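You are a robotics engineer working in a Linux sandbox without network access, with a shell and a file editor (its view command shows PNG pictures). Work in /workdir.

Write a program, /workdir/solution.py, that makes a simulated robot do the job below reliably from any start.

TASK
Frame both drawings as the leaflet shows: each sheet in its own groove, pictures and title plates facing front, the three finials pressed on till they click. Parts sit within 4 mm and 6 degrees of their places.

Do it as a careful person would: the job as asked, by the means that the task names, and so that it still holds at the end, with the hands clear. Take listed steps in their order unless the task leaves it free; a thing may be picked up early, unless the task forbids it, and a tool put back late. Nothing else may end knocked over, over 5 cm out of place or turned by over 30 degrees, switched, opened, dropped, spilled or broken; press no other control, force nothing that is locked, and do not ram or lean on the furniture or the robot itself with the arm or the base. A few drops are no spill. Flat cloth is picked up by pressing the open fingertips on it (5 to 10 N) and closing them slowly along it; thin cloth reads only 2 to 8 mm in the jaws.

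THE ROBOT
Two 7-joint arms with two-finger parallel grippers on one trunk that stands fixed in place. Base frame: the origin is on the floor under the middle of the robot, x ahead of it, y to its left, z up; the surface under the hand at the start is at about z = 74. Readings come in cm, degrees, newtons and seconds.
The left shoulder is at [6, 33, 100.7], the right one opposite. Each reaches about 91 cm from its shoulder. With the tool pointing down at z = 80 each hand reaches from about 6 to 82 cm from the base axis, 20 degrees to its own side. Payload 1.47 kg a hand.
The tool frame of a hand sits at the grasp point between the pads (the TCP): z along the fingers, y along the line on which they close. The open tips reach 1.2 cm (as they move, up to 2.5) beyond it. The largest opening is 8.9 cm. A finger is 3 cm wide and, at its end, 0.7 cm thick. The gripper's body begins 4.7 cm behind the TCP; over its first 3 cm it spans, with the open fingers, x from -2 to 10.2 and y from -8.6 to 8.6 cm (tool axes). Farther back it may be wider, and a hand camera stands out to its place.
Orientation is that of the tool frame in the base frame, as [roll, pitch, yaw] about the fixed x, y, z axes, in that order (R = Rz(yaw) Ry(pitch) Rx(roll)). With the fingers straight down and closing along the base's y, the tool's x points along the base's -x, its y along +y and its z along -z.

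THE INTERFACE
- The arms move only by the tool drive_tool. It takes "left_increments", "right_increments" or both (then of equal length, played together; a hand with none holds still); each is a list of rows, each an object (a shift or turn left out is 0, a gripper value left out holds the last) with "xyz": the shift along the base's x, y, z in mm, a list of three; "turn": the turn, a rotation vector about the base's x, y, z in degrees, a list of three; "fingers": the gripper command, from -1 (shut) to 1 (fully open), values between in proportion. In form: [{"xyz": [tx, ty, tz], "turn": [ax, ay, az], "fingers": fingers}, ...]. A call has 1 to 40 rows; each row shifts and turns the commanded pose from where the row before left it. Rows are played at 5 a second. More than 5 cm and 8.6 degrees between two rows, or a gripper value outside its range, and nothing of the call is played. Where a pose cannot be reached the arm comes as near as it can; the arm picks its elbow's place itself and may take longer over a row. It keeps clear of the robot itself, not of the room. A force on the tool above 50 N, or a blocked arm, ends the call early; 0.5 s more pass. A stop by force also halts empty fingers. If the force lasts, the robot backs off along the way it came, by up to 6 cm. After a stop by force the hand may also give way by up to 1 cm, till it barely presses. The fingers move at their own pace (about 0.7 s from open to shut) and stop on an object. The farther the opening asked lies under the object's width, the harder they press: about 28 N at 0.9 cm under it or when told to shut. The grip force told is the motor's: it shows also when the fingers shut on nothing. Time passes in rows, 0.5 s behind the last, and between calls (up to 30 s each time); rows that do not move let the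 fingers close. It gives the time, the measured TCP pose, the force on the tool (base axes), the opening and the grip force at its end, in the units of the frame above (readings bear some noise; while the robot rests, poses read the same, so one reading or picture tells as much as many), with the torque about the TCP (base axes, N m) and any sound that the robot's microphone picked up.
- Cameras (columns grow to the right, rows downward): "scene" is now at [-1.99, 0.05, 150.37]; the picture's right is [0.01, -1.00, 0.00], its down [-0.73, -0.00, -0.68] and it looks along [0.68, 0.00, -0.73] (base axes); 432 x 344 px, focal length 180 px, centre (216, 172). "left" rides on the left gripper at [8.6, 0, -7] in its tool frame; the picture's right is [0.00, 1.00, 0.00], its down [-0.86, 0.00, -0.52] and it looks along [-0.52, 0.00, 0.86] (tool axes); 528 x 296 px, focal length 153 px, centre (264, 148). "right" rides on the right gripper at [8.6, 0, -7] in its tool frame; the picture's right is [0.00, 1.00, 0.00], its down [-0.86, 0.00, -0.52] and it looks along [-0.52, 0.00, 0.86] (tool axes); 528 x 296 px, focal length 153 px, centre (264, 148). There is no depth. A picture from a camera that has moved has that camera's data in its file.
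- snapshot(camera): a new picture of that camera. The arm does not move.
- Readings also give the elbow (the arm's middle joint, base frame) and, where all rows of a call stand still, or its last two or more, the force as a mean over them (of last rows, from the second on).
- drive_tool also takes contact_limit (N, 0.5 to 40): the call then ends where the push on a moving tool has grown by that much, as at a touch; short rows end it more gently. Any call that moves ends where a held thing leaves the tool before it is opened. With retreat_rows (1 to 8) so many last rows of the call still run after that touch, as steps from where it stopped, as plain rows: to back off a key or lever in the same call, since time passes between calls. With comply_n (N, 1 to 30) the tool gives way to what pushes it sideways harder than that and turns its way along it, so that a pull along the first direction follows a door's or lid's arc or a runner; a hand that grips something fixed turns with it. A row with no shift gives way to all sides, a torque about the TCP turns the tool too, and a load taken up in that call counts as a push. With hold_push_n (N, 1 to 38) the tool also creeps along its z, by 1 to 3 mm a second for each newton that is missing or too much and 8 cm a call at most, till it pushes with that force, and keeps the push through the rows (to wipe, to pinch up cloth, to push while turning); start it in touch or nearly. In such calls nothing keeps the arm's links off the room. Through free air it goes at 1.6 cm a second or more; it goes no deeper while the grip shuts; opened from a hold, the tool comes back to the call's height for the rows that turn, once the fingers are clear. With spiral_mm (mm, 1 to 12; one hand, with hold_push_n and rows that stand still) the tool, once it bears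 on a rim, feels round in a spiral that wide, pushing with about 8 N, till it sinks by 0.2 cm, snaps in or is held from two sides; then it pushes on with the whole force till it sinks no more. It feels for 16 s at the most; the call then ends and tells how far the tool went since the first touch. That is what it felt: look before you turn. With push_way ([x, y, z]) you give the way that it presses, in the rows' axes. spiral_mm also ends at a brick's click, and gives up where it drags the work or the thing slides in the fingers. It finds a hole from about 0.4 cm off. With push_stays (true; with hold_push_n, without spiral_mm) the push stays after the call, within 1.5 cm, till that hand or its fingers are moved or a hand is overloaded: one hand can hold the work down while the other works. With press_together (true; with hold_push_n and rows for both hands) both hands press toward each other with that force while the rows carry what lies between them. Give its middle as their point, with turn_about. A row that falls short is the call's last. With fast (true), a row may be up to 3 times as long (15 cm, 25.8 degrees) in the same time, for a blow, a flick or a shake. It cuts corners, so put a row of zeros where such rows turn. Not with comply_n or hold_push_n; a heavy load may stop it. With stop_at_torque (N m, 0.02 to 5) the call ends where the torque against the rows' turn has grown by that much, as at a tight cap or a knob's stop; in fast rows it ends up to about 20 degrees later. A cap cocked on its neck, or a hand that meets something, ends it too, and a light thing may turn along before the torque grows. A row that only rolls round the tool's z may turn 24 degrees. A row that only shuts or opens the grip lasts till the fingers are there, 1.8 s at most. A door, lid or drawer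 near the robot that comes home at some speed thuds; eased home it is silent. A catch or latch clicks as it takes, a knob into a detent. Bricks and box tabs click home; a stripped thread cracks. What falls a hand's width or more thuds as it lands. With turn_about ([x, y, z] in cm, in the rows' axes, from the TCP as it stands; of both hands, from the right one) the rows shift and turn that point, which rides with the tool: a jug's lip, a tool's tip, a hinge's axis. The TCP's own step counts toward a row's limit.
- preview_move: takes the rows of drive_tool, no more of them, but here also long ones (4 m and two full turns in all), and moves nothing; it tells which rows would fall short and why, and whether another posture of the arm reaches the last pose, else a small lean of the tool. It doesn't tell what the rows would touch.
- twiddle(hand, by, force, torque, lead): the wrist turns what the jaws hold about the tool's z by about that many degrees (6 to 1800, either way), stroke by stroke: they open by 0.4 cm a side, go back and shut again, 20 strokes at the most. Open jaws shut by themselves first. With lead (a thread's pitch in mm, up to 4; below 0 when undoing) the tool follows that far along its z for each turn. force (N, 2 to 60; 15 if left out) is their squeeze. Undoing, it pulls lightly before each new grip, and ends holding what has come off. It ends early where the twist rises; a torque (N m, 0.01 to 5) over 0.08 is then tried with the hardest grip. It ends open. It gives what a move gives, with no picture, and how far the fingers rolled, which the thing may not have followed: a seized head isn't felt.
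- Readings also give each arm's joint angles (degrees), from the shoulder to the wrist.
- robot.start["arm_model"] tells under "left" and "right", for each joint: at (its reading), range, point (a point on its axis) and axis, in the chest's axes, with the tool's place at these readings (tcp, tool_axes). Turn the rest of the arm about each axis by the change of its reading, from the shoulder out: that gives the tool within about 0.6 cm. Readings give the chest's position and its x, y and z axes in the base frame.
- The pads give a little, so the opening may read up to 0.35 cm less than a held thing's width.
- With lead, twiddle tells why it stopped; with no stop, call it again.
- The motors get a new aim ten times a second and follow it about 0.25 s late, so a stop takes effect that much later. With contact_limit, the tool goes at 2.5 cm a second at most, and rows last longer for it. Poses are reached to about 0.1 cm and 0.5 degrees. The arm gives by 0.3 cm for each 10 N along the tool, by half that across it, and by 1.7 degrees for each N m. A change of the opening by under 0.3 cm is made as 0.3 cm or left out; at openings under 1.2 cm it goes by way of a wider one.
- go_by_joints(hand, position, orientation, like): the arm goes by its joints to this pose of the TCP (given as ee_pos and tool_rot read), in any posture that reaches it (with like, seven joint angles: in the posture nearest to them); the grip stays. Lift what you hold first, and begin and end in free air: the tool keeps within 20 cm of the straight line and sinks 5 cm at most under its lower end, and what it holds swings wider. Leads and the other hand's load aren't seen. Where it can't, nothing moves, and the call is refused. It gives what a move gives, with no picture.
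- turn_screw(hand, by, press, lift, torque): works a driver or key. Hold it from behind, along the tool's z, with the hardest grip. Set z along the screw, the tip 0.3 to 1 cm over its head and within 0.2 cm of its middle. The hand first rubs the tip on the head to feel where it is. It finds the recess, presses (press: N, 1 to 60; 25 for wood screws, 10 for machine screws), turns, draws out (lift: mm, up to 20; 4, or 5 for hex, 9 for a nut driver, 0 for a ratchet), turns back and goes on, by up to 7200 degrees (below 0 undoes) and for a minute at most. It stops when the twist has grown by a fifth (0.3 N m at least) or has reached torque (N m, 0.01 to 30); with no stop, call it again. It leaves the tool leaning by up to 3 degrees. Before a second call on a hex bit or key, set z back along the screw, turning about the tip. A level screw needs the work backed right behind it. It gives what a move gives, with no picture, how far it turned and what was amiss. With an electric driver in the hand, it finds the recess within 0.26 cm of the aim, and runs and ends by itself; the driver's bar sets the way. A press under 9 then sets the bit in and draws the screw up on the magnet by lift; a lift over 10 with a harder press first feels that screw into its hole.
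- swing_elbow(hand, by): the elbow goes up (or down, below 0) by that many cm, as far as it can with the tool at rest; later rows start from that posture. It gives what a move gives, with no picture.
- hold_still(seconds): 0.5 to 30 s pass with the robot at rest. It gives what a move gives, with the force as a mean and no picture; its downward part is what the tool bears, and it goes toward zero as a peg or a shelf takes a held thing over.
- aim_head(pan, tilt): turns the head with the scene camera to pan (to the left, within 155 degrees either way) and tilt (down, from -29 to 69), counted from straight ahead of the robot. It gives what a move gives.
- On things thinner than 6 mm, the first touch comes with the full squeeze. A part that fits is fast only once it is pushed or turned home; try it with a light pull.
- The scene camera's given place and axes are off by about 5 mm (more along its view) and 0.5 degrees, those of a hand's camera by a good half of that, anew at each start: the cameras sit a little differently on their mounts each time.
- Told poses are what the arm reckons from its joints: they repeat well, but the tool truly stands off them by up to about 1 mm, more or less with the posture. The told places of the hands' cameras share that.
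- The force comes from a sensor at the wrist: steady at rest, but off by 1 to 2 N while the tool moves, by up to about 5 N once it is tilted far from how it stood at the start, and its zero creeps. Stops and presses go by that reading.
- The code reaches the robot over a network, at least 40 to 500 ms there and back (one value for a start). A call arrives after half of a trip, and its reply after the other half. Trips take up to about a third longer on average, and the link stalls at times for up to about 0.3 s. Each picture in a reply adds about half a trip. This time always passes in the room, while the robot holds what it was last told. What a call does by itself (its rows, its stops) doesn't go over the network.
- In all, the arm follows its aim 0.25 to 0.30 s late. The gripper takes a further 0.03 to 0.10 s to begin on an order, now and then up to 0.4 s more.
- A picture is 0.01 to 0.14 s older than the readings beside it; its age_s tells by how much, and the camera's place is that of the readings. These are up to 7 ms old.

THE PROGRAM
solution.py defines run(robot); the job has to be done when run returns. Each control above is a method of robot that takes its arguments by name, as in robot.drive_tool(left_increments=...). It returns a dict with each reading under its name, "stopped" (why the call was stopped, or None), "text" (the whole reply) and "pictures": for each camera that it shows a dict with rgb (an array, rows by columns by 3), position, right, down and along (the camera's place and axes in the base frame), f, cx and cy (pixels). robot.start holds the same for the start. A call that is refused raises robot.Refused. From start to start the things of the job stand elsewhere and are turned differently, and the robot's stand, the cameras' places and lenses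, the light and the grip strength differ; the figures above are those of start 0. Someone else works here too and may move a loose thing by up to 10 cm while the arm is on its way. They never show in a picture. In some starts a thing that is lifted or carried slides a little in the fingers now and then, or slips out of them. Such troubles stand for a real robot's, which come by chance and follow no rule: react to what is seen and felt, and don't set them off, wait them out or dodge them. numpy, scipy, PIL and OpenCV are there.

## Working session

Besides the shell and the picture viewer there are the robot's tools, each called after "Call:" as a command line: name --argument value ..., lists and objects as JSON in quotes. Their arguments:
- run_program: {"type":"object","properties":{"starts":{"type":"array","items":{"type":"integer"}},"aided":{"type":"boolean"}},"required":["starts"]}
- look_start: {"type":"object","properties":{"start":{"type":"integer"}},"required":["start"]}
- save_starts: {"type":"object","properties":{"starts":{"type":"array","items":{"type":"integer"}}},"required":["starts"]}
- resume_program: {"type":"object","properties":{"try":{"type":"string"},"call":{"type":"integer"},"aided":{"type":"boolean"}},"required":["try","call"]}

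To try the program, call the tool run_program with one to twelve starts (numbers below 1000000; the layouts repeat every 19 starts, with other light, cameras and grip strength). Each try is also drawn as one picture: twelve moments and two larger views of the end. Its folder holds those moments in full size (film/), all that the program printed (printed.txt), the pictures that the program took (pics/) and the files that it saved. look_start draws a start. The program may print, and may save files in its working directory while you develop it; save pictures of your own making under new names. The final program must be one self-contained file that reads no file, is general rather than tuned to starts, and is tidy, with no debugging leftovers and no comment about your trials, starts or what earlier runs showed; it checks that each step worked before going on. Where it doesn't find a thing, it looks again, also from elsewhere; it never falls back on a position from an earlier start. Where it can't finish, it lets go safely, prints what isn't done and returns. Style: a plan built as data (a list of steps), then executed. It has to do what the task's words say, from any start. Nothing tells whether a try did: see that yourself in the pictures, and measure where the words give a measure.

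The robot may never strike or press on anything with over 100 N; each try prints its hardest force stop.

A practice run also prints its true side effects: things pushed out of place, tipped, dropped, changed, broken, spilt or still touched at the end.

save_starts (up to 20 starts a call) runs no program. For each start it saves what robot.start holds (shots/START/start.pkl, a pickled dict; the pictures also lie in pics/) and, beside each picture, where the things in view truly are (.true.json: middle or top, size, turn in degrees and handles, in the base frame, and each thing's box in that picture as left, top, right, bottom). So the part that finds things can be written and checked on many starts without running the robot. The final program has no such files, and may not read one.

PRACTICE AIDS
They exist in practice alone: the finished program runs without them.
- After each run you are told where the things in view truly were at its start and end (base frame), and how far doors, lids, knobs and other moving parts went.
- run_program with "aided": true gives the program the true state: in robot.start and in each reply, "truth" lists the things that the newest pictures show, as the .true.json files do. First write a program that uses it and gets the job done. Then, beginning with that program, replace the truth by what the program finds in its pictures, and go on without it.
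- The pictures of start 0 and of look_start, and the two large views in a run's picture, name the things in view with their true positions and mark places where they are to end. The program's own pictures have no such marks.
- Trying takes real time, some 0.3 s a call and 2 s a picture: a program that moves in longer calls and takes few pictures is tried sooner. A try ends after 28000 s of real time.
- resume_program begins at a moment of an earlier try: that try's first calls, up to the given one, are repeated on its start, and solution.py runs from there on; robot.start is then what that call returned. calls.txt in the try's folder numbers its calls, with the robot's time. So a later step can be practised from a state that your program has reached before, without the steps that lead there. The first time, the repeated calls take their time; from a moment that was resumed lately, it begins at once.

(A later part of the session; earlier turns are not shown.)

```bash
cd /workdir && cat src/i_find.py src/j_plinth.py
```

```text
# ---------------------------------------------------------------------------- finding parts

Sighting = namedtuple("Sighting", "pose merit")


def about_middle(shape, turn):
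    return pose(shape.middle) @ turn @ pose(-shape.middle)


def underside(shape, at):
    return apply(at, shape.corners)[:, 2].min()


def settled(shop, part, at):
    """The pose, put right where the part nearly rests in one of its usual ways; else None."""
    up, middle = at[2, :3], apply(at, part.shape.middle)
    downs = [sign * rest[2, :3] for rest in part.kind.rests for sign in ((1,) if rest is SAME else (1, -1))]
    if part.kind is KNOB:
        downs = [Z, np.r_[np.sin(np.radians(85)) * unit(up[:2] + 1e-9), np.cos(np.radians(85))]]
    nearest = max(downs, key=lambda way: way @ up)
    if nearest @ up < np.cos(np.arctan2(0.8, part.shape.radius)):
        return None
    at = at @ about_middle(part.shape, pose(axes=Rotation.align_vectors([up], [nearest])[0].as_matrix()))
    ground = shop.ground(apply(at, part.shape.filling))[:, 2].max()
    gap = underside(part.shape, at) - ground
    return moved(at, -gap * Z) if abs(gap) < 0.7 else None


def sight(shop, part, views, evidence, start, doubt=1.0):
    """Fits a loose part to the views. Its merit, up to 1, tells how well edges and colour agree."""
    pieces, others = [(part.shape, SAME)], shop.things(part)
    lever = np.degrees(doubt * 0.3 / part.shape.radius)
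    free = [0.3 * doubt] * 3 + [2 * lever] * 3
    fit = fit_edges(pieces, start, free, views, others, pose(apply(start, part.shape.middle)))
    at, bonus = settled(shop, part, fit.pose), 0.0
    if at is not None:
        fit = fit_edges(pieces, at, [0.2, 0.2, 0.04, 0.2, 0.2, lever], views, others, pose(apply(at, part.shape.middle)))
        bonus = 0.015
    edges = fit.share * fit.support / (fit.support + 2) * (apply(fit.pose, part.shape.middle)[0] < TABLE_BACK - 2)
    return Sighting(fit.pose, bonus + np.sqrt(edges * evidence.overlap(Placed(part.shape, fit.pose))))


def best_way_round(shop, part, views, evidence, at):
    """The best sighting near a pose, also with the part turned end for end and rolled over."""
    turns = [SAME] if at[2, 2] > 0.9 else [SAME, spin(at[2, :3] * (1, 1, 0), 180)]
    rolls = [SAME, spin(Z, 90)] if part.shape is POST else [SAME]
    starts = [at @ about_middle(part.shape, turn @ roll) for turn in turns for roll in rolls]
    return max((sight(shop, part, views, evidence, start) for start in starts), key=lambda seen: seen.merit)


def hunt(shop, part, views, about=None, within=None):
    """The likeliest place of a loose part in the views, on the whole table or near a spot."""
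    evidence = Evidence(views, part.shape.colours[0], shop.things(part))
    spots = shop.spots(min(1.0, part.shape.radius / 4), about, within)
    starts = [at for rest in part.kind.rests for at in evidence.sweep(part.shape, [rest], spots, 2)]
    tumble = np.r_[[part.shape.radius / 10] * 3, 8, 8, 8]
    for start in evidence.sweep(part.shape, part.kind.rests, spots + 0.4 * part.shape.radius * Z, 1) + starts[::2]:
        starts.append(evidence.improve(part.shape, evidence.improve(part.shape, start, tumble), tumble / 2))
    best = max((sight(shop, part, views, evidence, start) for start in starts), key=lambda seen: seen.merit)
    return max(best, best_way_round(shop, part, views, evidence, best.pose), key=lambda seen: seen.merit)


def presence(shop, part, views, at):
    """How well the views show the part at a pose: above 0.45 if it is there."""
    others = shop.things(part)
    fit = fit_edges([(part.shape, SAME)], at, [0.08, 0.08, 0.05, 1.2, 0.3, 0.5], views, others)
    if part.kind is PANE:
        return fit.share + 0.15
    return fit.share + 0.2 * Evidence(views, part.shape.colours[0], others).of(part.shape, fit.pose[None])[0]


def pieces_of(shop, body):
    return [(body.shape, SAME)] + [(part.shape, part.place) for part in shop.carried_by(body) if part.kind is not PANE]


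def refit(shop, body, views, start, spread, about=None):
    """Fits a rack or the plinth, with all that stands in it."""
    return fit_edges(pieces_of(shop, body), start, spread, views, shop.things(body, *shop.carried_by(body)), about)


def find_stand(shop, body, views, spots, yaws):
    """Looks for a rack or the plinth on these spots of the table; tells whether it is there."""
    evidence = Evidence(views, body.shape.colours[0], shop.things(body, *shop.carried_by(body)))
    found = levelled(evidence.sweep(body.shape, [SAME], spots, 1, yaws)[0], RACK_TOP if body is not shop.plinth else PLINTH_TOP)
    if body is shop.plinth:
        found = evidence.improve(body.shape, found, np.array([1, 1, 0, 0, 0, 4]))
        starts = [found, found @ HALF_TURN]
    else:
        starts = [found @ shift(x, y) for x in (-2, 0, 2) for y in (-2, 0, 2)]
    fit = max((refit(shop, body, views, start, [1, 1, 0.1, 0.1, 0.1, 3]) for start in starts), key=lambda fit: fit.support)
    if fit.share > 0.55:
        body.put(levelled(fit.pose, found[2, 3]))
    return fit.share > 0.55


def find_stands(shop, bodies):
    """Finds racks and plinth with the scene camera, turning the head where one does not show."""
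    missing = list(bodies)
    for aim in (None, (0, 55), (20, 50), (-20, 50)):
        if aim is not None:
            shop.link.call("aim_head", pan=aim[0], tilt=aim[1])
        views, spots = [shop.look("scene")], shop.spots(1.0)
        spots[:, 2] = TABLE
        for body in list(missing):
            sign = next((SIGNS[side] for side, one in shop.racks.items() if one is body), 0)
            if find_stand(shop, body, views, spots[sign * spots[:, 1] >= 10 * abs(sign)], (0,) if sign else range(0, 180, 12)):
                missing.remove(body)
        if not missing:
            return views[0]
    raise Trouble(f"the {missing[0].name} is not to be seen")


def anchor(shop, body, view, spot):
    """Puts a rack or the plinth where a close view has it, most exactly near a spot. Raises if it has been moved."""
    start = levelled(body.pose, PLINTH_TOP if body is shop.plinth else RACK_TOP)
    about = pose(spot, start[:3, :3])
    fit = refit(shop, body, [view], start, [0.2, 0.2, 0.08, 0.15, 0.15, 0.6], about)
    if fit.share < 0.55:
        wide = refit(shop, body, [view], start, [0.8, 0.8, 0.08, 0.15, 0.15, 3.0], about)
        fit = wide if wide.share > fit.share + 0.08 else fit
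    if fit.share < 0.42:
        shop.doubted.add(body)
        raise Trouble(f"the {body.name} is not where it was")
    body.put(fit.pose)
    return fit


def stripes(view, others, at):
    """How strongly the +x face of a post at this pose shows grooves; None where the view does not tell."""
    across = np.arange(-2, 2, 0.1) * GROOVE_PITCH
    points = apply(at, corners([1.1], across, np.arange(1.5, 12.6, 1.0))).reshape(len(across), -1, 3)
    pixels, depth = view.project(points)
    seen = view.shows(pixels, depth).all(axis=0) & ~view.hidden(points[::13].reshape(-1, 3), others).reshape(4, -1).any(axis=0)
    seen &= unit(view.pose[:3, 3] - points[20, 5]) @ at[:3, 0] > 0.3
    seen &= np.linalg.norm(pixels[-1] - pixels[0], axis=1) > 11
    if seen.sum() < 3:
        return None
    lightness = view.sample(view.tints[0], pixels[:, seen])
    lightness -= np.polynomial.polynomial.polyvander(across, 1) @ np.polynomial.polynomial.polyfit(across, lightness, 1)
    return float(np.abs((lightness * np.exp(2j * np.pi * across / GROOVE_PITCH)[:, None]).mean()))


def grooves_turned(shop, part, views):
    """Whether an end post has its grooves on the other side than thought; None where the views do not tell."""
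    faces = [[stripes(view, shop.things(part), part.pose @ turn) for view in views] for turn in (SAME, HALF_TURN)]
    front, back = (max((value for value in face if value is not None), default=None) for face in faces)
    if front is not None and back is not None:
        return back > front
    if front is not None or back is not None:
        return front < 0.025 if back is None else back > 0.025
    return None


def inspect(shop, part):
    """Looks at a loose part from several sides and notes how it lies; tells whether it was there."""
    hand, views, used = shop.hands_for(part.middle)[0], [], []
    for count in range(1, 6):
        tool = viewpoint(shop, hand, part, used, 15 + 0.8 * part.shape.radius)
        if tool is None:
            break
        used.append(tool)
        try:
            travel(shop, hand, tool, FULL_OPENING)
        except Trouble:
            continue
        views.append(shop.look(hand.side))
        if len(views) >= 2:
            evidence = Evidence(views, part.shape.colours[0], shop.things(part))
            seen = best_way_round(shop, part, views, evidence, part.pose)
            if seen.merit < 0.72:
                seen = max(seen, hunt(shop, part, views, part.middle, 13), key=lambda one: one.merit)
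            if seen.merit > 0.5:
                part.put(seen.pose)
                turned_over = grooves_turned(shop, part, views) if part.kind is END_POST else False
                if turned_over:
                    part.put(part.pose @ HALF_TURN)
                if turned_over is not None and seen.merit > 0.8 - 0.05 * count:
                    return True
    return False


def overview(shop, hand, spot, sides=(0, 45, 90)):
    """Views of the table around a spot, from above and from aslant."""
    views = []
    for side in sides:
        tilt = 25 * max(1 - abs(side) / 75, 0)
        back = heading(side * hand.sign) * (2.5 - side / 14) - 9.5 * X
        goal = hand.chain.within_reach(pointing_down(np.r_[spot[:2], 100.0] + back, side * hand.sign, tilt))
        try:
            travel(shop, hand, above(shop, hand, moved(goal, -3 * Z), FULL_OPENING), FULL_OPENING)
            views.append(shop.look(hand.side))
        except Trouble:
            continue
    return views


def survey(shop):
    """Finds the racks, the plinth and the parts, and learns how the cameras sit on their mounts."""
    for hand in shop.hands.values():
        hand.swing_home()
    for part in shop.parts.values():
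        part.place, part.carrier = part.home, shop.racks[part.side]
    stands = [*shop.racks.values(), shop.plinth]
    scene, views = find_stands(shop, stands), {}
    for side, hand in shop.hands.items():
        views[side] = [shop.look(side)] + overview(shop, hand, shop.racks[side].pose[:3, 3], (90, 45, 0, -60))
        park(shop, hand)
        if len(views[side]) < 4:
            raise Trouble(f"the {side} rack could not be looked over")
        learn_mount(shop, views[side][1:], [shop.racks[side], shop.plinth])
    learn_mount(shop, [scene], stands, trusted=True)
    gone = [part for part in shop.parts.values() if presence(shop, part, views[part.side][1:], part.pose) < 0.45]
    for part in gone:
        part.lose()
    for part in gone:
        seen = hunt(shop, part, views[part.side], part.last_seen[:3, 3], 14 + 2.5 * part.shape.radius)
        if seen.merit > 0.45:
            part.put(seen.pose)


def learn_mount(shop, views, bodies, trusted=False):
    """Calibrates the camera of these views on racks and plinth, whose places improve too unless they are trusted."""
    rough = [1.0, 1.0, 0.3, 0.3, 0.3, 1.5]
    for spread in (rough, [0.25, 0.25, 0.2, 0.3, 0.3, 0.5], [0.1, 0.1, 0.1, 0.15, 0.15, 0.15]):
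        sightings = []
        for body in bodies:
            others = shop.things(body)
            pieces = pieces_of(shop, body) if spread is rough else [(body.shape, SAME)]
            fits = [fit_edges(pieces, body.pose, spread, [view], others) for view in views]
            matches = [match for fit in fits if fit.share > 0.45 for match in fit.matches]
            sightings.append((body.pose, ARM_DOUBT if trusted else ON_TABLE, matches))
        for body, at in zip(bodies, calibrate(views[0].camera, sightings)):
            if not trusted:
                body.put(at)


# ---------------------------------------------------------------------------- bringing the plinth

WORK_DISTANCE, SWAY, HOOK_OPENING = 46.0, 13.5, 5.0
OUTLINE = np.array([(x, y) for x in np.linspace(-14.5, 14.5, 13) for y in (-4.6, 4.6)] + [(-14.5, 0), (14.5, 0)]) @ (1, 1j)
Stroke = namedtuple("Stroke", "socket way")


def work_errors(shop, places, turns):
    """How far the plinth is from its place of work, in units of what may be left. Places are complex numbers."""
    middle = np.mean([body.pose[1, 3] for body in shop.racks.values()])
    return np.array([(places.real - WORK_DISTANCE) / 2.0, (places.imag - middle) / 2.5, wrap(np.degrees(turns) + 90) / 7.0])


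def elbow_room(shop, places, turns):
    """How far the plinth keeps from the table's edge and from all that stands on the table."""
    points = places[..., None] + np.exp(1j * turns)[..., None] * OUTLINE
    room = np.minimum(points.real - TABLE_FRONT, TABLE_BACK + 1 - points.real)
    for body in [*shop.racks.values(), *shop.carried_by(None)]:
        if body.known:
            yaw = np.exp(1j * np.radians(bearing(body.pose[:3, int(abs(body.pose[2, 0]) > 0.7)])))
            outline, local = apply(body.pose, body.shape.corners)[:, :2] @ (1, 1j) / yaw, points / yaw
            room = np.minimum(room, np.max([np.maximum(part(outline).min() - part(local), part(local) - part(outline).max())
                                            for part in (np.real, np.imag)], axis=0))
    return room.min(axis=-1)


def plan_strokes(shop):
    """First strokes of the shortest ways to draw the plinth to its place by a fingertip in a socket, best first.

    A slab that is drawn at a point p off its middle turns at (p x speed) / (SWAY^2 + |p|^2).
    """
    at = shop.plinth.pose
    places, turns = np.array([at[0, 3] + 1j * at[1, 3]]), np.radians([bearing(at[:3, 0])])
    firsts, spent, endings = None, np.zeros(1), []
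    sockets, ways = (a.ravel() for a in np.meshgrid((-1, 0, 1), np.exp(1j * np.radians(np.arange(0, 360, 12)))))
    for depth in range(7):
        shape = (len(places), len(ways))
        place, turn = (np.broadcast_to(a[:, None], shape) for a in (places, turns))
        least, valid, found = np.minimum(elbow_room(shop, place, turn) - 0.15, 1.2), np.ones(shape, bool), []
        for length in range(29):
            arm = np.exp(1j * turn) * (sockets * POST_PITCH + 1j * POST_LINE)
            valid = valid & ((place + arm).real > 31) & ((place + arm).real < 71)
            if length and length % 2 == 0 or length in (1, 3, 5):
                room = elbow_room(shop, place, turn)
                valid = valid & (room > least)
                parent, move = np.nonzero(valid)
                cost = spent[parent] + 1 + 0.015 * length + 0.1 * np.maximum(2.5 - room[valid], 0)
                found.append((place[valid], turn[valid], cost, move + len(ways) * length if depth == 0 else firsts[parent]))
            change = (arm.conj() * ways).imag / (SWAY ** 2 + np.abs(arm) ** 2)
            place, turn = place + ways - 1j * change * arm, turn + change
        places, turns, spent, firsts = (np.concatenate(column) for column in zip(*found))
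        errors = np.abs(work_errors(shop, places, turns))
        there = errors.max(axis=0) < 0.8
        endings += zip(spent[there] + 0.4 * errors[:, there].max(axis=0), firsts[there])
        ahead = spent + np.hypot(errors[0], errors[1]) / 11 + errors[2] / 5
        order = np.argsort(ahead)
        cells = np.round([places.real / 2.5, places.imag / 2.5, turns / 0.12]).T[order]
        keep = order[np.sort(np.unique(cells, axis=0, return_index=True)[1])[:150]]
        if len({first for _, first in endings}) > 8 or not len(keep):
            break
        places, turns, spent, firsts = places[keep], turns[keep], spent[keep], firsts[keep]
    codes = dict.fromkeys(first for _, first in sorted(endings))
    return [Stroke(sockets[code % len(ways)], code // len(ways) * heading(np.angle(ways[code % len(ways)], deg=True))) for code in codes]


def socket_place(shop, index):
    return apply(shop.plinth.pose, (index * POST_PITCH, POST_LINE, 0))


def hook(shop, stroke):
    """The cost, a hand, and its pose with the corner of one fingertip at a socket, in which it can draw the stroke."""
    start, best = socket_place(shop, stroke.socket), (np.inf, None, None)
    for hand in shop.hands.values():
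        obstacles = shop.obstacles(hand, shop.plinth)
        for side, roll in itertools.product(range(-135, 136, 27), (15, -15)):
            pushing = heading(side) @ unit(stroke.way)
            tool = spin(Z, side) @ spin(X, roll) @ pointing_down((0, 0, 0), 0, 45 if pushing > 0.3 else 35)
            tips = apply(tool, [(-1.5, i * (HOOK_OPENING + 0.7) / 2, tip_reach(HOOK_OPENING)) for i in (-1, 1)])
            tool = moved(tool, start - tips[tips[:, 2].argmin()])
            cost = 5 * max(pushing, 0) + 0.01 * apart(tool, hand.park)[1] + 0.1 * apart(tool, hand.park)[0]
            along = [moved(tool, share * stroke.way + z * Z) for share in np.linspace(0, 1, 5) for z in (-0.6, 3, 6)]
            if cost < best[0] and min(obstacles.gap(gripper(HOOK_OPENING), at) for at in along) > 0.7:
                efforts = [discomfort(hand, at, obstacles) for at in (along[1], along[-3])]
                if None not in efforts and cost + max(efforts) < best[0]:
                    best = (cost + max(efforts), hand, tool)
    return best


def best_stroke(shop):
    best = (np.inf, None)
    for rank, stroke in enumerate(plan_strokes(shop)[:25]):
        if best[0] < rank + 10:
            break
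        cost, hand, tool = hook(shop, stroke)
        if cost + rank < best[0]:
            best = (cost + rank, (stroke, hand, tool))
    if best[1] is None:
        raise Trouble("there is no way to draw the plinth")
    return best[1]


def draw(shop, stroke, hand, tool):
    """Hooks a fingertip into a socket and draws the plinth along."""
    offset = moved(tool, -socket_place(shop, stroke.socket))
    for other in shop.hands.values():
        if other is not hand:
            park(shop, other)
    travel(shop, hand, above(shop, hand, tool, HOOK_OPENING), HOOK_OPENING, moved(tool, stroke.way))
    anchor(shop, shop.plinth, shop.look(hand.side), socket_place(shop, stroke.socket))
    tool = moved(offset, socket_place(shop, stroke.socket))
    hand.move(moved(tool, 0.6 * Z))
    hand.move(moved(tool, -1.1 * Z), pace=0.2, contact_limit=3)
    hooked = hand.pose[2, 3] < tool[2, 3] - 0.35
    if hooked:
        hand.nudge(0.05 * Z, rest=1)
        hand.nudge(stroke.way, pace=1.0, contact_limit=25)
        hand.nudge(-0.25 * unit(stroke.way))
    hand.nudge(7 * Z)
    view = shop.look(hand.side)
    spots = shop.spots(1.0, shop.plinth.middle + stroke.way / 2, 6 + np.linalg.norm(stroke.way))
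    spots[:, 2] = TABLE
    if not find_stand(shop, shop.plinth, [view], spots, range(0, 180, 12)):
        shop.doubted.add(shop.plinth)
        raise Trouble("the plinth is not where it was drawn to")


def bring_plinth(shop):
    """Draws the plinth to where both hands work well, with its front to the robot."""
    for _ in range(14):
        at = shop.plinth.pose
        if np.abs(work_errors(shop, at[0, 3] + 1j * at[1, 3], np.radians(bearing(at[:3, 0])))).max() < 1.2:
            for hand in shop.hands.values():
                park(shop, hand)
            return
        draw(shop, *best_stroke(shop))
    raise Trouble("the plinth does not come to its place")
```

```bash
cd /workdir && cat src/k_fit.py src/z_plan.py devlog.py dv.py mk.sh
```

```text
# ---------------------------------------------------------------------------- taking and fitting parts

def seat_of(shop, part):
    return shop.plinth.pose @ part.seat


def locate(shop, part):
    """Makes sure of where a part is before it is reached for."""
    if part.known and (part.carrier is not None or inspect(shop, part)):
        return
    if part.known:
        part.lose()
    spot = part.last_seen[:3, 3]
    hand = shop.hands_for(spot)[0]
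    views = overview(shop, hand, spot)
    for carrier, place in ((shop.racks[part.side], part.home), (shop.plinth, part.seat)):
        if apart(carrier.pose @ place, part.last_seen)[0] < 22 and presence(shop, part, views, carrier.pose @ place) > 0.55:
            part.put(carrier.pose @ place, carrier)
            return
    for wider in (None, *shop.hands.values()):
        if wider is not None:
            park(shop, hand)
            hand = wider
            views += [view for x in (45, 68) for view in overview(shop, hand, (x, 28 * hand.sign), (0, 90))]
        seen = hunt(shop, part, views, *((spot, 26) if wider is None else ()))
        if seen.merit > 0.45:
            part.put(seen.pose)
            if inspect(shop, part):
                return
            part.lose()
    raise Trouble(f"the {part.name} is not to be found")


def best_carry(shop, part, start, target, inside):
    """Tries the hand on the part's side, and the other one where that is awkward."""
    best = None
    for extra, hand in zip((0, 12), shop.hands_for(apply(start, part.shape.middle))):
        if best is None or best.cost > 30:
            carry = plan_carry(shop, hand, part, start, target, inside)
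            if carry is not None and (best is None or carry.cost + extra < best.cost):
                best = carry._replace(cost=carry.cost + extra)
    return best


def free_places(shop, part, hand):
    """Poses in which a part can rest on the table near a hand, clear of all else."""
    others = Obstacles(shop.things(part))
    for rest, yaw in itertools.product(part.kind.rests + [levelled_off(part.pose)], range(0, 360, 45)):
        at = spin(Z, yaw) @ rest @ pose(-part.shape.middle)
        at = moved(at, (TABLE - underside(part.shape, at)) * Z)
        spots = [moved(at, (x, y * hand.sign, 0)) for x, y in ((38, 32), (36, 42), (36, 24), (46, 46))]
        yield from [spot for spot in spots if others.gap(part.shape, spot) > 3.5][:1]


def levelled_off(at):
    """The turn of a pose, with whichever of its axes is most nearly upright set quite upright."""
    up = np.sign(at[2, :3]) * (np.abs(at[2, :3]) == np.abs(at[2, :3]).max())
    return pose(axes=Rotation.align_vectors([Z], [up])[0].as_matrix())


def stopover(shop, part):
    """A carry to a place on the table from which the part can be taken to its seat, and that place; or None."""
    hand, best = shop.hands_for(part.middle)[0], (np.inf, None)
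    for place in free_places(shop, part, hand):
        if part.shape is POST and place[2, 2] > 0.9:
            continue
        first = plan_carry(shop, hand, part, part.pose, place, 0.3)
        if first is not None and first.cost < best[0]:
            second = plan_carry(shop, hand, part, place, seat_of(shop, part), part.kind.inside)
            if second is not None and first.cost + second.cost < best[0]:
                best = (first.cost + second.cost, (first, place))
    return best[1]


def confirm(shop, part, view):
    """Corrects a part's place by a view from just above it. Raises if it is no longer there."""
    if part.carrier is not None:
        anchor(shop, part.carrier, view, part.middle)
        there = presence(shop, part, [view], part.pose) > 0.3
    else:
        fit = fit_edges([(part.shape, SAME)], part.pose, [0.12, 0.12, 0.05, 0.3, 0.3, 1.0], [view], shop.things(part), pose(part.middle))
        there = Evidence([view], part.shape.colours[0], shop.things(part)).overlap(Placed(part.shape, fit.pose)) * fit.share > 0.15
        part.put(fit.pose)
    if not there:
        part.lose()
        raise Trouble(f"the {part.name} is not where it was")


def take(shop, part, carry):
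    """Grips a part and lifts it out."""
    hand, hold = carry.hand, carry.hold
    grip = inverse(part.pose) @ carry.take
    for other in shop.hands.values():
        if other is not hand:
            park(shop, other)
    travel(shop, hand, above(shop, hand, carry.take, hold.opening), hold.opening, at_height(carry.leave, carry.take[2, 3] + 10))
    confirm(shop, part, shop.look(hand.side))
    goal = part.pose @ grip
    hand.move(*map(hand.chain.within_reach, stations(hand.aim, at_height(goal, hand.aim[2, 3] - 1.2), pace=1.0)))
    hand.move(*map(hand.chain.within_reach, stations(hand.aim, goal, pace=0.5)[:-1]), goal, contact_limit=5)
    if hand.pose[2, 3] < goal[2, 3] + 0.35:
        hand.fingers(0)
        if abs(hand.opening - hold.width) < min(0.4, 0.6 * hold.width):
            part.place, part.carrier = inverse(grip), hand
            hand.nudge(2.0 * Z, pace=0.7)
            return
        hand.fingers(hold.opening)
    part.shunned.append(goal)
    hand.move(above(shop, hand, goal, hold.opening))
    part.lose()
    raise Trouble(f"the {part.name} could not be gripped")


def check_grip(hand, part):
    if hand.opening < 0.12:
        raise Slipped(f"the {hand.side} hand lost the {part.name}")


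def measure(shop, hand, part):
    """Looks at the frame and at how the part sits in the fingers."""
    check_grip(hand, part)
    mouth = apply(seat_of(shop, part), (part.kind.mouth + part.shape.low[2]) * Z)
    views = [shop.look(hand.side)]
    anchor(shop, shop.plinth, views[0], mouth)
    if part.shape.radius > 8 and part.kind is not TOP_RAIL:
        scene = shop.look("scene")
        fit = refit(shop, shop.plinth, [scene], shop.plinth.pose, [0.15, 0.15, 0.15, 0.02, 0.02, 0.02], pose(mouth))
        if fit.share > 0.5:
            scene.camera.offset = inverse(scene.told) @ shop.plinth.pose @ inverse(fit.pose) @ scene.pose
            views.append(scene)
    others, pieces = shop.things(part), [(part.shape, SAME)]
    spread = [0.1, 0.04, 0.25, 0.3, np.degrees(0.2 / part.shape.radius), 0.3]
    fits = [(fit_edges(pieces, moved(part.pose, -slide * Z), spread, views, others, hand.pose), slide)
            for slide in (0, 0.5, 1.0, 1.5, 2.0, 2.5)]
    fit, _ = max(fits, key=lambda pair: pair[0].support * (1 - 0.03 * (pair[1] > 0)))
    if fit.share > 0.3:
        part.put(fit.pose, hand)


def aim_over_seat(shop, hand, part, height, offset=(0, 0)):
    """The pose to tell the hand so that its part stands this high over the seat."""
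    seat = seat_of(shop, part)
    target = min((seat @ turn for turn in part.kind.alike), key=lambda at: apart(at, part.pose)[1])
    return moved(target, seat[:3, :3] @ (*offset, height)) @ inverse(part.pose) @ hand.aim


def height_over_seat(shop, part):
    return (inverse(seat_of(shop, part)) @ part.pose)[2, 3]


def lowest_height(shop, hand, part):
    """How near to its seat the part can be brought before the fingers meet something."""
    obstacles = shop.obstacles(hand, part)
    return next((z for z in np.arange(-0.3, part.kind.mouth, 0.1)
                 if obstacles.gap(gripper(round(hand.opening, 1)), aim_over_seat(shop, hand, part, z)) > 0.1), part.kind.mouth)


def insert(shop, hand, part, carry):
    """Brings the held part over its seat and lowers it in; where it meets a rim, tries beside that spot."""
    kind = part.kind
    hover = moved(carry.leave, (kind.mouth + SLIDE + 1.0) * Z)
    travel(shop, hand, above(shop, hand, moved(hover, -3 * Z), carry.hold.opening))
    measure(shop, hand, part)
    hand.move(aim_over_seat(shop, hand, part, kind.mouth + 1.0), pace=1.0, contact_limit=5)
    rings = sorted(itertools.product(range(-2, 3), repeat=2), key=lambda step: np.hypot(step[0], 1.1 * step[1]))
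    for count, step in enumerate([(0, 0)] + rings[:13]):
        if count < 2 or count % 4 == 2:
            hand.move(rest=1)
            measure(shop, hand, part)
        offset = np.multiply(step, kind.play)
        floor = lowest_height(shop, hand, part)
        hand.move(aim_over_seat(shop, hand, part, kind.mouth + 0.35, offset), pace=1.0, rest=1)
        first = max(floor, kind.mouth - 1.2)
        met = hand.move(aim_over_seat(shop, hand, part, first, offset), pace=0.2, contact_limit=3.5)
        if not met and first > floor:
            hand.nudge((floor - first) * Z, pace=0.5 if first - floor > 2 else 0.2, contact_limit=6)
        check_grip(hand, part)
        if height_over_seat(shop, part) < kind.inside:
            return
        hand.nudge((kind.mouth + 0.7 - height_over_seat(shop, part)) * Z, pace=1.0)
    raise Trouble(f"the {part.name} does not go in")


def let_go(shop, hand, opening):
    hand.fingers(opening)
    hand.nudge(1.5 * Z, pace=0.7)
    hand.move(above(shop, hand, hand.aim, opening), rest=1)


def set_down(shop, hand, part, place, opening):
    """Lowers the held part onto the table."""
    goal = place @ inverse(part.place)
    travel(shop, hand, above(shop, hand, moved(goal, 1.5 * Z), opening))
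    hand.move(moved(goal, -0.5 * Z), pace=0.25, contact_limit=3)
    check_grip(hand, part)
    part.put(place)
    let_go(shop, hand, opening)


def check_seated(shop, hand, part):
    view = shop.look(hand.side)
    anchor(shop, shop.plinth, view, part.middle)
    if presence(shop, part, [view], part.pose) < 0.3:
        part.lose()
        raise Trouble(f"the {part.name} is not in its place")


def fit_part(shop, name):
    """Takes a part from where it is and puts it into its seat."""
    part = shop.parts[name]
    for _ in range(3):
        locate(shop, part)
        if part.carrier is shop.plinth:
            return
        carry = best_carry(shop, part, part.pose, seat_of(shop, part), part.kind.inside)
        if carry is not None:
            break
        detour = stopover(shop, part)
        if detour is None:
            raise Trouble(f"the {name} cannot be taken as it lies")
        take(shop, part, detour[0])
        set_down(shop, detour[0].hand, part, detour[1], detour[0].hold.opening)
    else:
        raise Trouble(f"the {name} does not come to lie well")
    take(shop, part, carry)
    insert(shop, carry.hand, part, carry)
    part.place, part.carrier = part.seat, shop.plinth
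    let_go(shop, carry.hand, carry.hold.opening)
    check_seated(shop, carry.hand, part)


def press_finial(shop, name):
    """Presses a finial down with the shut fingertips till it clicks."""
    part = shop.parts[name]
    top = apply(part.pose, FINIAL.high[2] * Z)
    hand = shop.hands_for(top + 3 * SIGNS[part.side] * Y)[0]
    for other in shop.hands.values():
        if other is not hand:
            park(shop, other)
    touch = pointing_down(top + tip_reach(0) * Z, bearing(top - hand.chain.points[0]))
    travel(shop, hand, above(shop, hand, touch, 3.0), 3.0)
    check_seated(shop, hand, part)
    touch = pose(apply(part.pose, FINIAL.high[2] * Z) + tip_reach(0) * Z, touch[:3, :3])
    hand.move(moved(touch, 1.2 * Z), opening=0.0, rest=3)
    free = hand.force
    shop.link.heard("snap")
    hand.move(moved(touch, -0.6 * Z), pace=0.2, contact_limit=3)
    start, clicked = hand.pose, False
    for _ in range(16):
        clicked, push = shop.link.heard("snap"), (hand.force - free)[2]
        if clicked or push > 46.5 or hand.pose[2, 3] < touch[2, 3] - 1.5:
            break
        drift = (start[:3, 3] - hand.pose[:3, 3]) * (1, 1, 0)
        hand.nudge(drift - np.clip((48 - push) * 0.04, 0.1, 0.4) * Z, pace=0.12, rest=1)
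    hand.move(moved(start, 0.5 * Z), pace=0.7)
    hand.move(above(shop, hand, start, 0.0))
    if not clicked:
        raise Trouble(f"the {name} did not click")


# ---------------------------------------------------------------------------- the plan

Step = namedtuple("Step", "words action arguments")
TRIES = 5


def clear_hands(shop):
    for hand in shop.hands.values():
        park(shop, hand)


def make_plan():
    """The leaflet's steps in their order."""
    def fit(name):
        return Step(f"fit the {name}", fit_part, (name,))

    steps = [Step("find the kit", survey, ()), Step("set the plinth ready", bring_plinth, ())]
    steps += [fit(f"{place} post") for place in ("left", "right", "middle")]
    steps += [fit(f"{side} {layer}") for layer in ("backing", "drawing", "mount", "pane") for side in SIGNS]
    steps += [fit("rail")]
    for place in ("right", "middle", "left"):
        steps += [fit(f"{place} finial"), Step(f"press the {place} finial home", press_finial, (f"{place} finial",))]
    steps += [fit(f"{side} title plate") for side in SIGNS]
    return steps + [Step("take the hands clear", clear_hands, ())]


def regain(shop):
    """After trouble: empties the hands safely, takes them out of the way and looks for what has been moved."""
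    for hand in shop.hands.values():
        hand.aim = hand.pose
        for part in shop.carried_by(hand):
            if hand.opening < 0.12:
                part.lose()
            else:
                hand.nudge((part.kind.mouth + 1) * Z * 0.3)
                place = next(free_places(shop, part, hand))
                set_down(shop, hand, part, place, min(hand.opening + 2, FULL_OPENING))
    clear_hands(shop)
    if shop.doubted:
        find_stands(shop, shop.doubted)
        shop.doubted.clear()


def attempt(shop, step):
    """Does one step, trying again after trouble; tells whether it is done."""
    for _ in range(TRIES):
        try:
            step.action(shop, *step.arguments)
            return True
        except Trouble as trouble:
            print(f"{step.words}: {trouble}")
        try:
            regain(shop)
        except Trouble as trouble:
            print(f"{step.words}: {trouble}")
    return False


def run(robot):
    shop, steps = Shop(robot), make_plan()
    for index, step in enumerate(steps):
        if not attempt(shop, step):
            print("Not done: " + "; ".join(left.words for left in steps[index:]))
            return
    print("The frame is built.")


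# ---- dev logging
import pickle as _pk, time as _tm, traceback as _tb
np.set_printoptions(precision=2,suppress=True,linewidth=200)
_LOG=open('log.txt','w'); _N=[0,0]; _S=[None]
def _log(*a): print(*a,file=_LOG,flush=True)
def _state(shop):
    def car(b): return None if b.carrier is None else getattr(b.carrier,'name',None) or b.carrier.side
    return {'bodies':{b.name:(b.place,car(b),getattr(b,'last_seen',None)) for b in [shop.plinth,*shop.racks.values(),*shop.parts.values()]},
            'cams':{n:(c.offset,c.white) for n,c in shop.cameras.items()},'aims':{n:h.aim for n,h in shop.hands.items()}}
_call=Link.call
def _c(self,name,**k):
    _N[1]+=1; o=_call(self,name,**k); sd=k.get('hand') or ('left' if 'left_increments' in k else 'right'); rows=k.get(sd+'_increments',[])
    _log(f"   c{_N[1]} t{o['t']:.1f} {name[:5]} {sd[0]} n{len(rows)}",o[sd+'_ee_pos'],'F',o[sd+'_contact_force'],'op',o[sd+'_opening'],(o['stopped'] or '')[:45],o.get('heard') or '')
    return o
Link.call=_c
def _look(self,name):
    _S[0]=self; got={}
    rb=self.link.robot
    class P:
        def snapshot(_,camera): got['o']=rb.snapshot(camera=camera); return got['o']
    self.link.robot=P()
    try: v=_look0(self,name)
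    finally: self.link.robot=rb
    _N[0]+=1; _N[1]+=1; v.n=_N[0]; v.truth=got['o'].get('truth'); _T[0]=v.truth
    _pk.dump({'pic':got['o']['pictures'][name],'cam':name,'last':{k:x for k,x in self.link.last.items() if k not in('pictures','arm_model')},'truth':v.truth,'state':_state(self)},open(f'v{_N[0]:03d}.pkl','wb'))
    _log(f'   c{_N[1]} view {_N[0]} {name}'); return v
_look0=Shop.look; Shop.look=_look; _T=[None]
def _err(b):
    if not _T[0] or not b.known: return ''
    key={'drawing':'study','pane':'pane','plate':'plate','plinth':'plinth'}.get(getattr(getattr(b,'kind',None),'name','plinth'),getattr(getattr(b,'kind',None),'name',''))
    m=b.middle if b.shape is not PLINTH else apply(b.pose,-1.2*Z); c=[t for t in _T[0] if key in t['name']]
    if not c: return ''
    t=min(c,key=lambda t:np.linalg.norm(m-t['centre'])); return f"err {m-t['centre']} yaw {wrap(bearing(b.pose[:3,0])-t['yaw']):.1f} tilt {t['tilt']}"
def _wrap(name,fmt):
    f=globals()[name]
    def g(*a,**k):
        t0=_tm.process_time(); pre=fmt(a,None,True) if fmt.__code__.co_argcount==3 else None
        try: r=f(*a,**k)
        except Trouble as e: _log(f' !{name}: {e}'); raise
        _log(f' {name}',fmt(a,r,pre) if fmt.__code__.co_argcount==3 else fmt(a,r),f'[{_tm.process_time()-t0:.1f}s]'); return r
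    globals()[name]=g
_wrap('anchor',lambda a,r:f'{a[1].name} share {r.share:.2f} sup {r.support:.0f} at {a[1].pose[:3,3]} {bearing(a[1].pose[:3,0]):.1f} '+(_err(a[1]) if a[1].shape is PLINTH else ''))
_wrap('presence',lambda a,r:f'{a[1].name} {r:.2f}')
_wrap('hunt',lambda a,r:f'{a[1].name} {r.merit:.2f} {apply(r.pose,a[1].shape.middle)} up {r.pose[2,:3]}')
_wrap('best_way_round',lambda a,r:f'{a[1].name} {r.merit:.2f} {apply(r.pose,a[1].shape.middle)} up {r.pose[2,:3]}')
_wrap('stripes',lambda a,r:f'{r}')
_wrap('inspect',lambda a,r:f'{a[1].name} {r} '+_err(a[1]))
_wrap('find_stand',lambda a,r:f'{a[1].name} {r} '+(f'{a[1].pose[:3,3]} {bearing(a[1].pose[:3,0]):.1f}' if r else ''))
_wrap('learn_mount',lambda a,r:f'{untwist(a[1][0].camera.offset)}')
_wrap('draw',lambda a,r:f'{a[1]} {a[2].side}')
_wrap('best_carry',lambda a,r:r and f'{r.hand.side} cost {r.cost:.1f} hold {r.hold.cost} w {r.hold.width} cam {bearing(r.take[:3,0]):.0f} lean {lean(r.take):.0f} -> {bearing(r.leave[:3,0]):.0f} {lean(r.leave):.0f} floor {r.floor:.1f}')
_wrap('measure',lambda a,r,pre:a[2].place.copy() if pre is True else f'{a[2].name} moved in tool {untwist(a[2].place@inverse(pre))} over seat {untwist(inverse(seat_of(a[0],a[2]))@a[2].pose)[:5]} '+_err(a[2]))
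_attempt=attempt
def attempt(shop,step):
    _log('STEP',step.words,f'c{_N[1]}'); _pk.dump(_state(shop),open(f'state_c{_N[1]}.pkl','wb')); return _attempt(shop,step)
_run=run
def run(robot):
    _pk.dump({k:v for k,v in robot.start.items() if k!='pictures'},open('start.pkl','wb'))
    try: _run(robot)
    except Exception: print(_tb.format_exc()[-900:]); _log(_tb.format_exc())
    print('calls',_N[1],'views',_N[0],'cpu',round(_tm.process_time()))
# offline development helpers
import glob,pickle,json,sys,time
src=''.join(open(f).read() for f in sorted(glob.glob('/workdir/src/[a-z]_*.py')))
exec(compile(src,'all','exec'),globals())
from PIL import Image, ImageDraw
np.set_printoptions(precision=2,suppress=True,linewidth=200)
def rundir(s): return f'/workdir/runs/{"013" if s<10 else "014"}_start{s}'
def toolpose(last,side): return pose(last[side+'_ee_pos'],Rotation.from_euler('xyz',last[side+'_tool_rot'],degrees=True).as_matrix())
def loadview(f,cam):
    o=pickle.load(open(f,'rb')); last=o['last']
    scr=[Placed(gripper(last[s+'_opening']),toolpose(last,s)) for s in('left','right')]
    v=View(cam,o['pic'],scr); v.last=last; v.truth=o['truth']; v.file=f
    return v
def overlay(v,things,others=(),crop=None,sc=3,col='lime',at=None,label=None):
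    l,t,r,b=crop or (0,0,*v.size)
    im=Image.fromarray(v.rgb.astype(np.uint8)).crop((l,t,r,b)).resize((int((r-l)*sc),int((b-t)*sc)),Image.BICUBIC); D=ImageDraw.Draw(im)
    for th in things:
        p=v.probe([th],[x for x in things if x is not th]+list(others),2)
        if p is None: continue
        for px,n,ln in zip(p.pixels,p.normals,p.lengths):
            d=n[::-1]*(-1,1)*ln*2.2; a=(px-d-(l,t))*sc; e=(px+d-(l,t))*sc
            D.line([*a,*e],fill=col)
    if label: D.text((3,3),label,fill='red')
    return im
def side(ims,out='/workdir/tmp/m.png',cols=None):
    cols=cols or len(ims)
    w=max(i.width for i in ims);h=max(i.height for i in ims)
    W=Image.new('RGB',(cols*w,-(-len(ims)//cols)*h))
    for i,im in enumerate(ims): W.paste(im,((i%cols)*w,(i//cols)*h))
    W.save(out)
def truths(s):
    T={}
    for f in glob.glob(rundir(s)+'/*.pkl'):
        for t in pickle.load(open(f,'rb'))['truth']: T[(t['name'],tuple(t['centre']))]=t
    return list(T.values())
def true_rack(T,sign):
    t=[t for t in T if ('pot s' if sign>0 else 'leaf s') in t['name']][0]; b=[t for t in T if 'backing' in t['name'] and t['centre'][1]*sign>0][0]
    R=spin(Z,t['yaw']+90); return pose(np.array(t['centre'][:2]+[75.8])-apply(R,[-10.5,6*sign,0]),R[:3,:3])
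def true_plinth(T):
    t=[t for t in T if 'plinth' in t['name']][0]; return pose(t['centre'][:2]+[76.4])@spin(Z,t['yaw'])
def restore(sh,st):
    B={b.name:b for b in [sh.plinth,*sh.racks.values(),*sh.parts.values()]}; B.update(sh.hands)
    for n,(pl,car,ls) in st['bodies'].items():
        B[n].place=pl; B[n].carrier=B.get(car); B[n].last_seen=ls
    for n,(o,w) in st['cams'].items(): sh.cameras[n].offset=o; sh.cameras[n].white=w
    for n,a in st['aims'].items(): sh.hands[n].aim=a
def rdir(r): return glob.glob(f'/workdir/runs/{r}')[0] if '_' in str(r) else glob.glob(f'/workdir/runs/{int(r):03d}_*')[0]
def replay(r,n,state=None):
    """shop as it was when view n was taken, and that view"""
    d=rdir(r); o=pickle.load(open(f'{d}/v{n:03d}.pkl','rb'))
    class Rb:
        start=pickle.load(open(f'{d}/start.pkl','rb'))
        class Refused(Exception): pass
        def snapshot(self,camera): return {'pictures':{camera:o['pic']}}
    sh=Shop(Rb()); sh.link.last=dict(o['last']); restore(sh,o['state']); v=sh.look(o['cam']); v.truth=o['truth']; v.n=n
    if state is not None: restore(sh,pickle.load(open(f'{d}/state_c{state}.pkl','rb')))
    return sh,v
def setpose(sh,h,g,q=None):
    q=h.rest if q is None else q
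    l=sh.link.last; l[h.side+'_ee_pos']=g[:3,3]; l[h.side+'_tool_rot']=Rotation.from_matrix(g[:3,:3]).as_euler('xyz',degrees=True); l[h.side+'_joint angles']=q; h.aim=g
def parked(sh):
    for h in sh.hands.values(): setpose(sh,h,h.park)
def raw(r,n,crop=None,sc=2):
    im=Image.fromarray(pickle.load(open(f'{rdir(r)}/v{n:03d}.pkl','rb'))['pic']['rgb'])
    if crop: im=im.crop(crop)
    im=im.resize((int(im.width*sc),int(im.height*sc)),Image.BICUBIC); ImageDraw.Draw(im).text((3,3),f'{r} v{n}',fill='red'); return im
#!/bin/bash
# usage: mk.sh [extra.py ...]  -> solution.py (sources + logging)
cat src/[a-z]_*.py devlog.py "$@" > solution.py
```

View /workdir/start0/pics/000_scene.png

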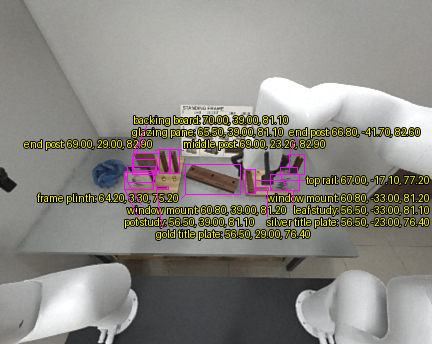

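```bash
cd /workdir && ./mk.sh && git add -A src devlog.py dv.py mk.sh >/dev/null 2>&1; git commit -qm "pipeline"
```

```text
bash: git: command not found
```

Call:
run_program --starts '[2]' --aided true

```text
start 2: the program ran to its end; ended at 622 s after 334 calls; force stops 0; side effects: none; picture: runs/016_start2/film.png
truly, at the start (base frame, cm): frame plinth middle [57.7, -1.2, 75.2], turned -174.0 degrees; end post middle [64.0, 29.0, 82.9], turned -90.0 degrees; middle post middle [64.0, 23.2, 82.9], turned -90.0 degrees; end post middle [64.0, -23.0, 82.9], turned 90.0 degrees; glazing pane middle [60.5, 39.0, 81.1], turned -90.0 degrees; window mount middle [55.8, 39.0, 81.2], turned -90.0 degrees; pot study middle [51.5, 39.0, 81.1], turned -90.0 degrees; backing board middle [65.0, 39.0, 81.1], turned -90.0 degrees; gold title plate middle [51.5, 29.0, 76.4], turned -90.0 degrees; glazing pane middle [60.5, -33.0, 81.1], turned -90.0 degrees; window mount middle [55.8, -33.0, 81.2], turned -90.0 degrees; leaf study middle [51.5, -33.0, 81.1], turned -90.0 degrees; backing board middle [65.0, -33.0, 81.1], turned -90.0 degrees; silver title plate middle [51.5, -23.0, 76.4], turned -90.0 degrees; top rail middle [62.0, -17.1, 77.2], turned 0.0 degrees; finial middle [57.0, 29.0, 77.3], turned -90.0 degrees
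truly, at the end (base frame, cm): frame plinth middle [47.1, 3.3, 75.2], turned -95.0 degrees; end post middle [49.7, 15.3, 83.5], turned -95.0 degrees; middle post middle [48.5, 3.2, 83.5], turned -94.0 degrees; end post middle [47.3, -9.0, 83.5], turned 85.0 degrees; glazing pane middle [60.5, 39.0, 81.1], turned -90.0 degrees; window mount middle [55.8, 39.0, 81.2], turned -90.0 degrees; pot study middle [44.3, 39.0, 75.3], turned -90.0 degrees; backing board middle [50.0, 9.2, 83.2], turned -95.0 degrees; gold title plate middle [51.5, 29.0, 76.4], turned -90.0 degrees; glazing pane middle [60.5, -33.0, 81.1], turned -90.0 degrees; window mount middle [55.8, -33.0, 81.2], turned -90.0 degrees; leaf study middle [51.5, -33.0, 81.1], turned -90.0 degrees; backing board middle [48.8, -2.9, 83.2], turned -95.0 degrees; silver title plate middle [51.5, -23.0, 76.4], turned -90.0 degrees; top rail middle [62.0, -17.1, 77.2], turned 0.0 degrees; finial middle [57.0, 29.0, 77.3], turned -90.0 degrees
set the plinth ready: the plinth is not where it was drawn to
fit the middle post: the middle post does not go in
fit the right backing: the right backing cannot be taken as it lies
fit the left drawing: the left hand lost what it held
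fit the left drawing: the left drawing cannot be taken as it lies
fit the left drawing: the left drawing cannot be taken as it lies
fit the left drawing: the left drawing cannot be taken as it lies
fit the left drawing: the left drawing cannot be taken as it lies
Not done: fit the left drawing; fit the right drawing; fit the left mount; fit the right mount; fit the left pane; fit the right pane; fit the rail; fit the right finial; press the right finial home; fit the middle finial; press the middle finial home; fit the left finial; press the left finial home; fit the left title plate; fit the right title plate; take the hands clear
calls 334 views 87 cpu 115
```

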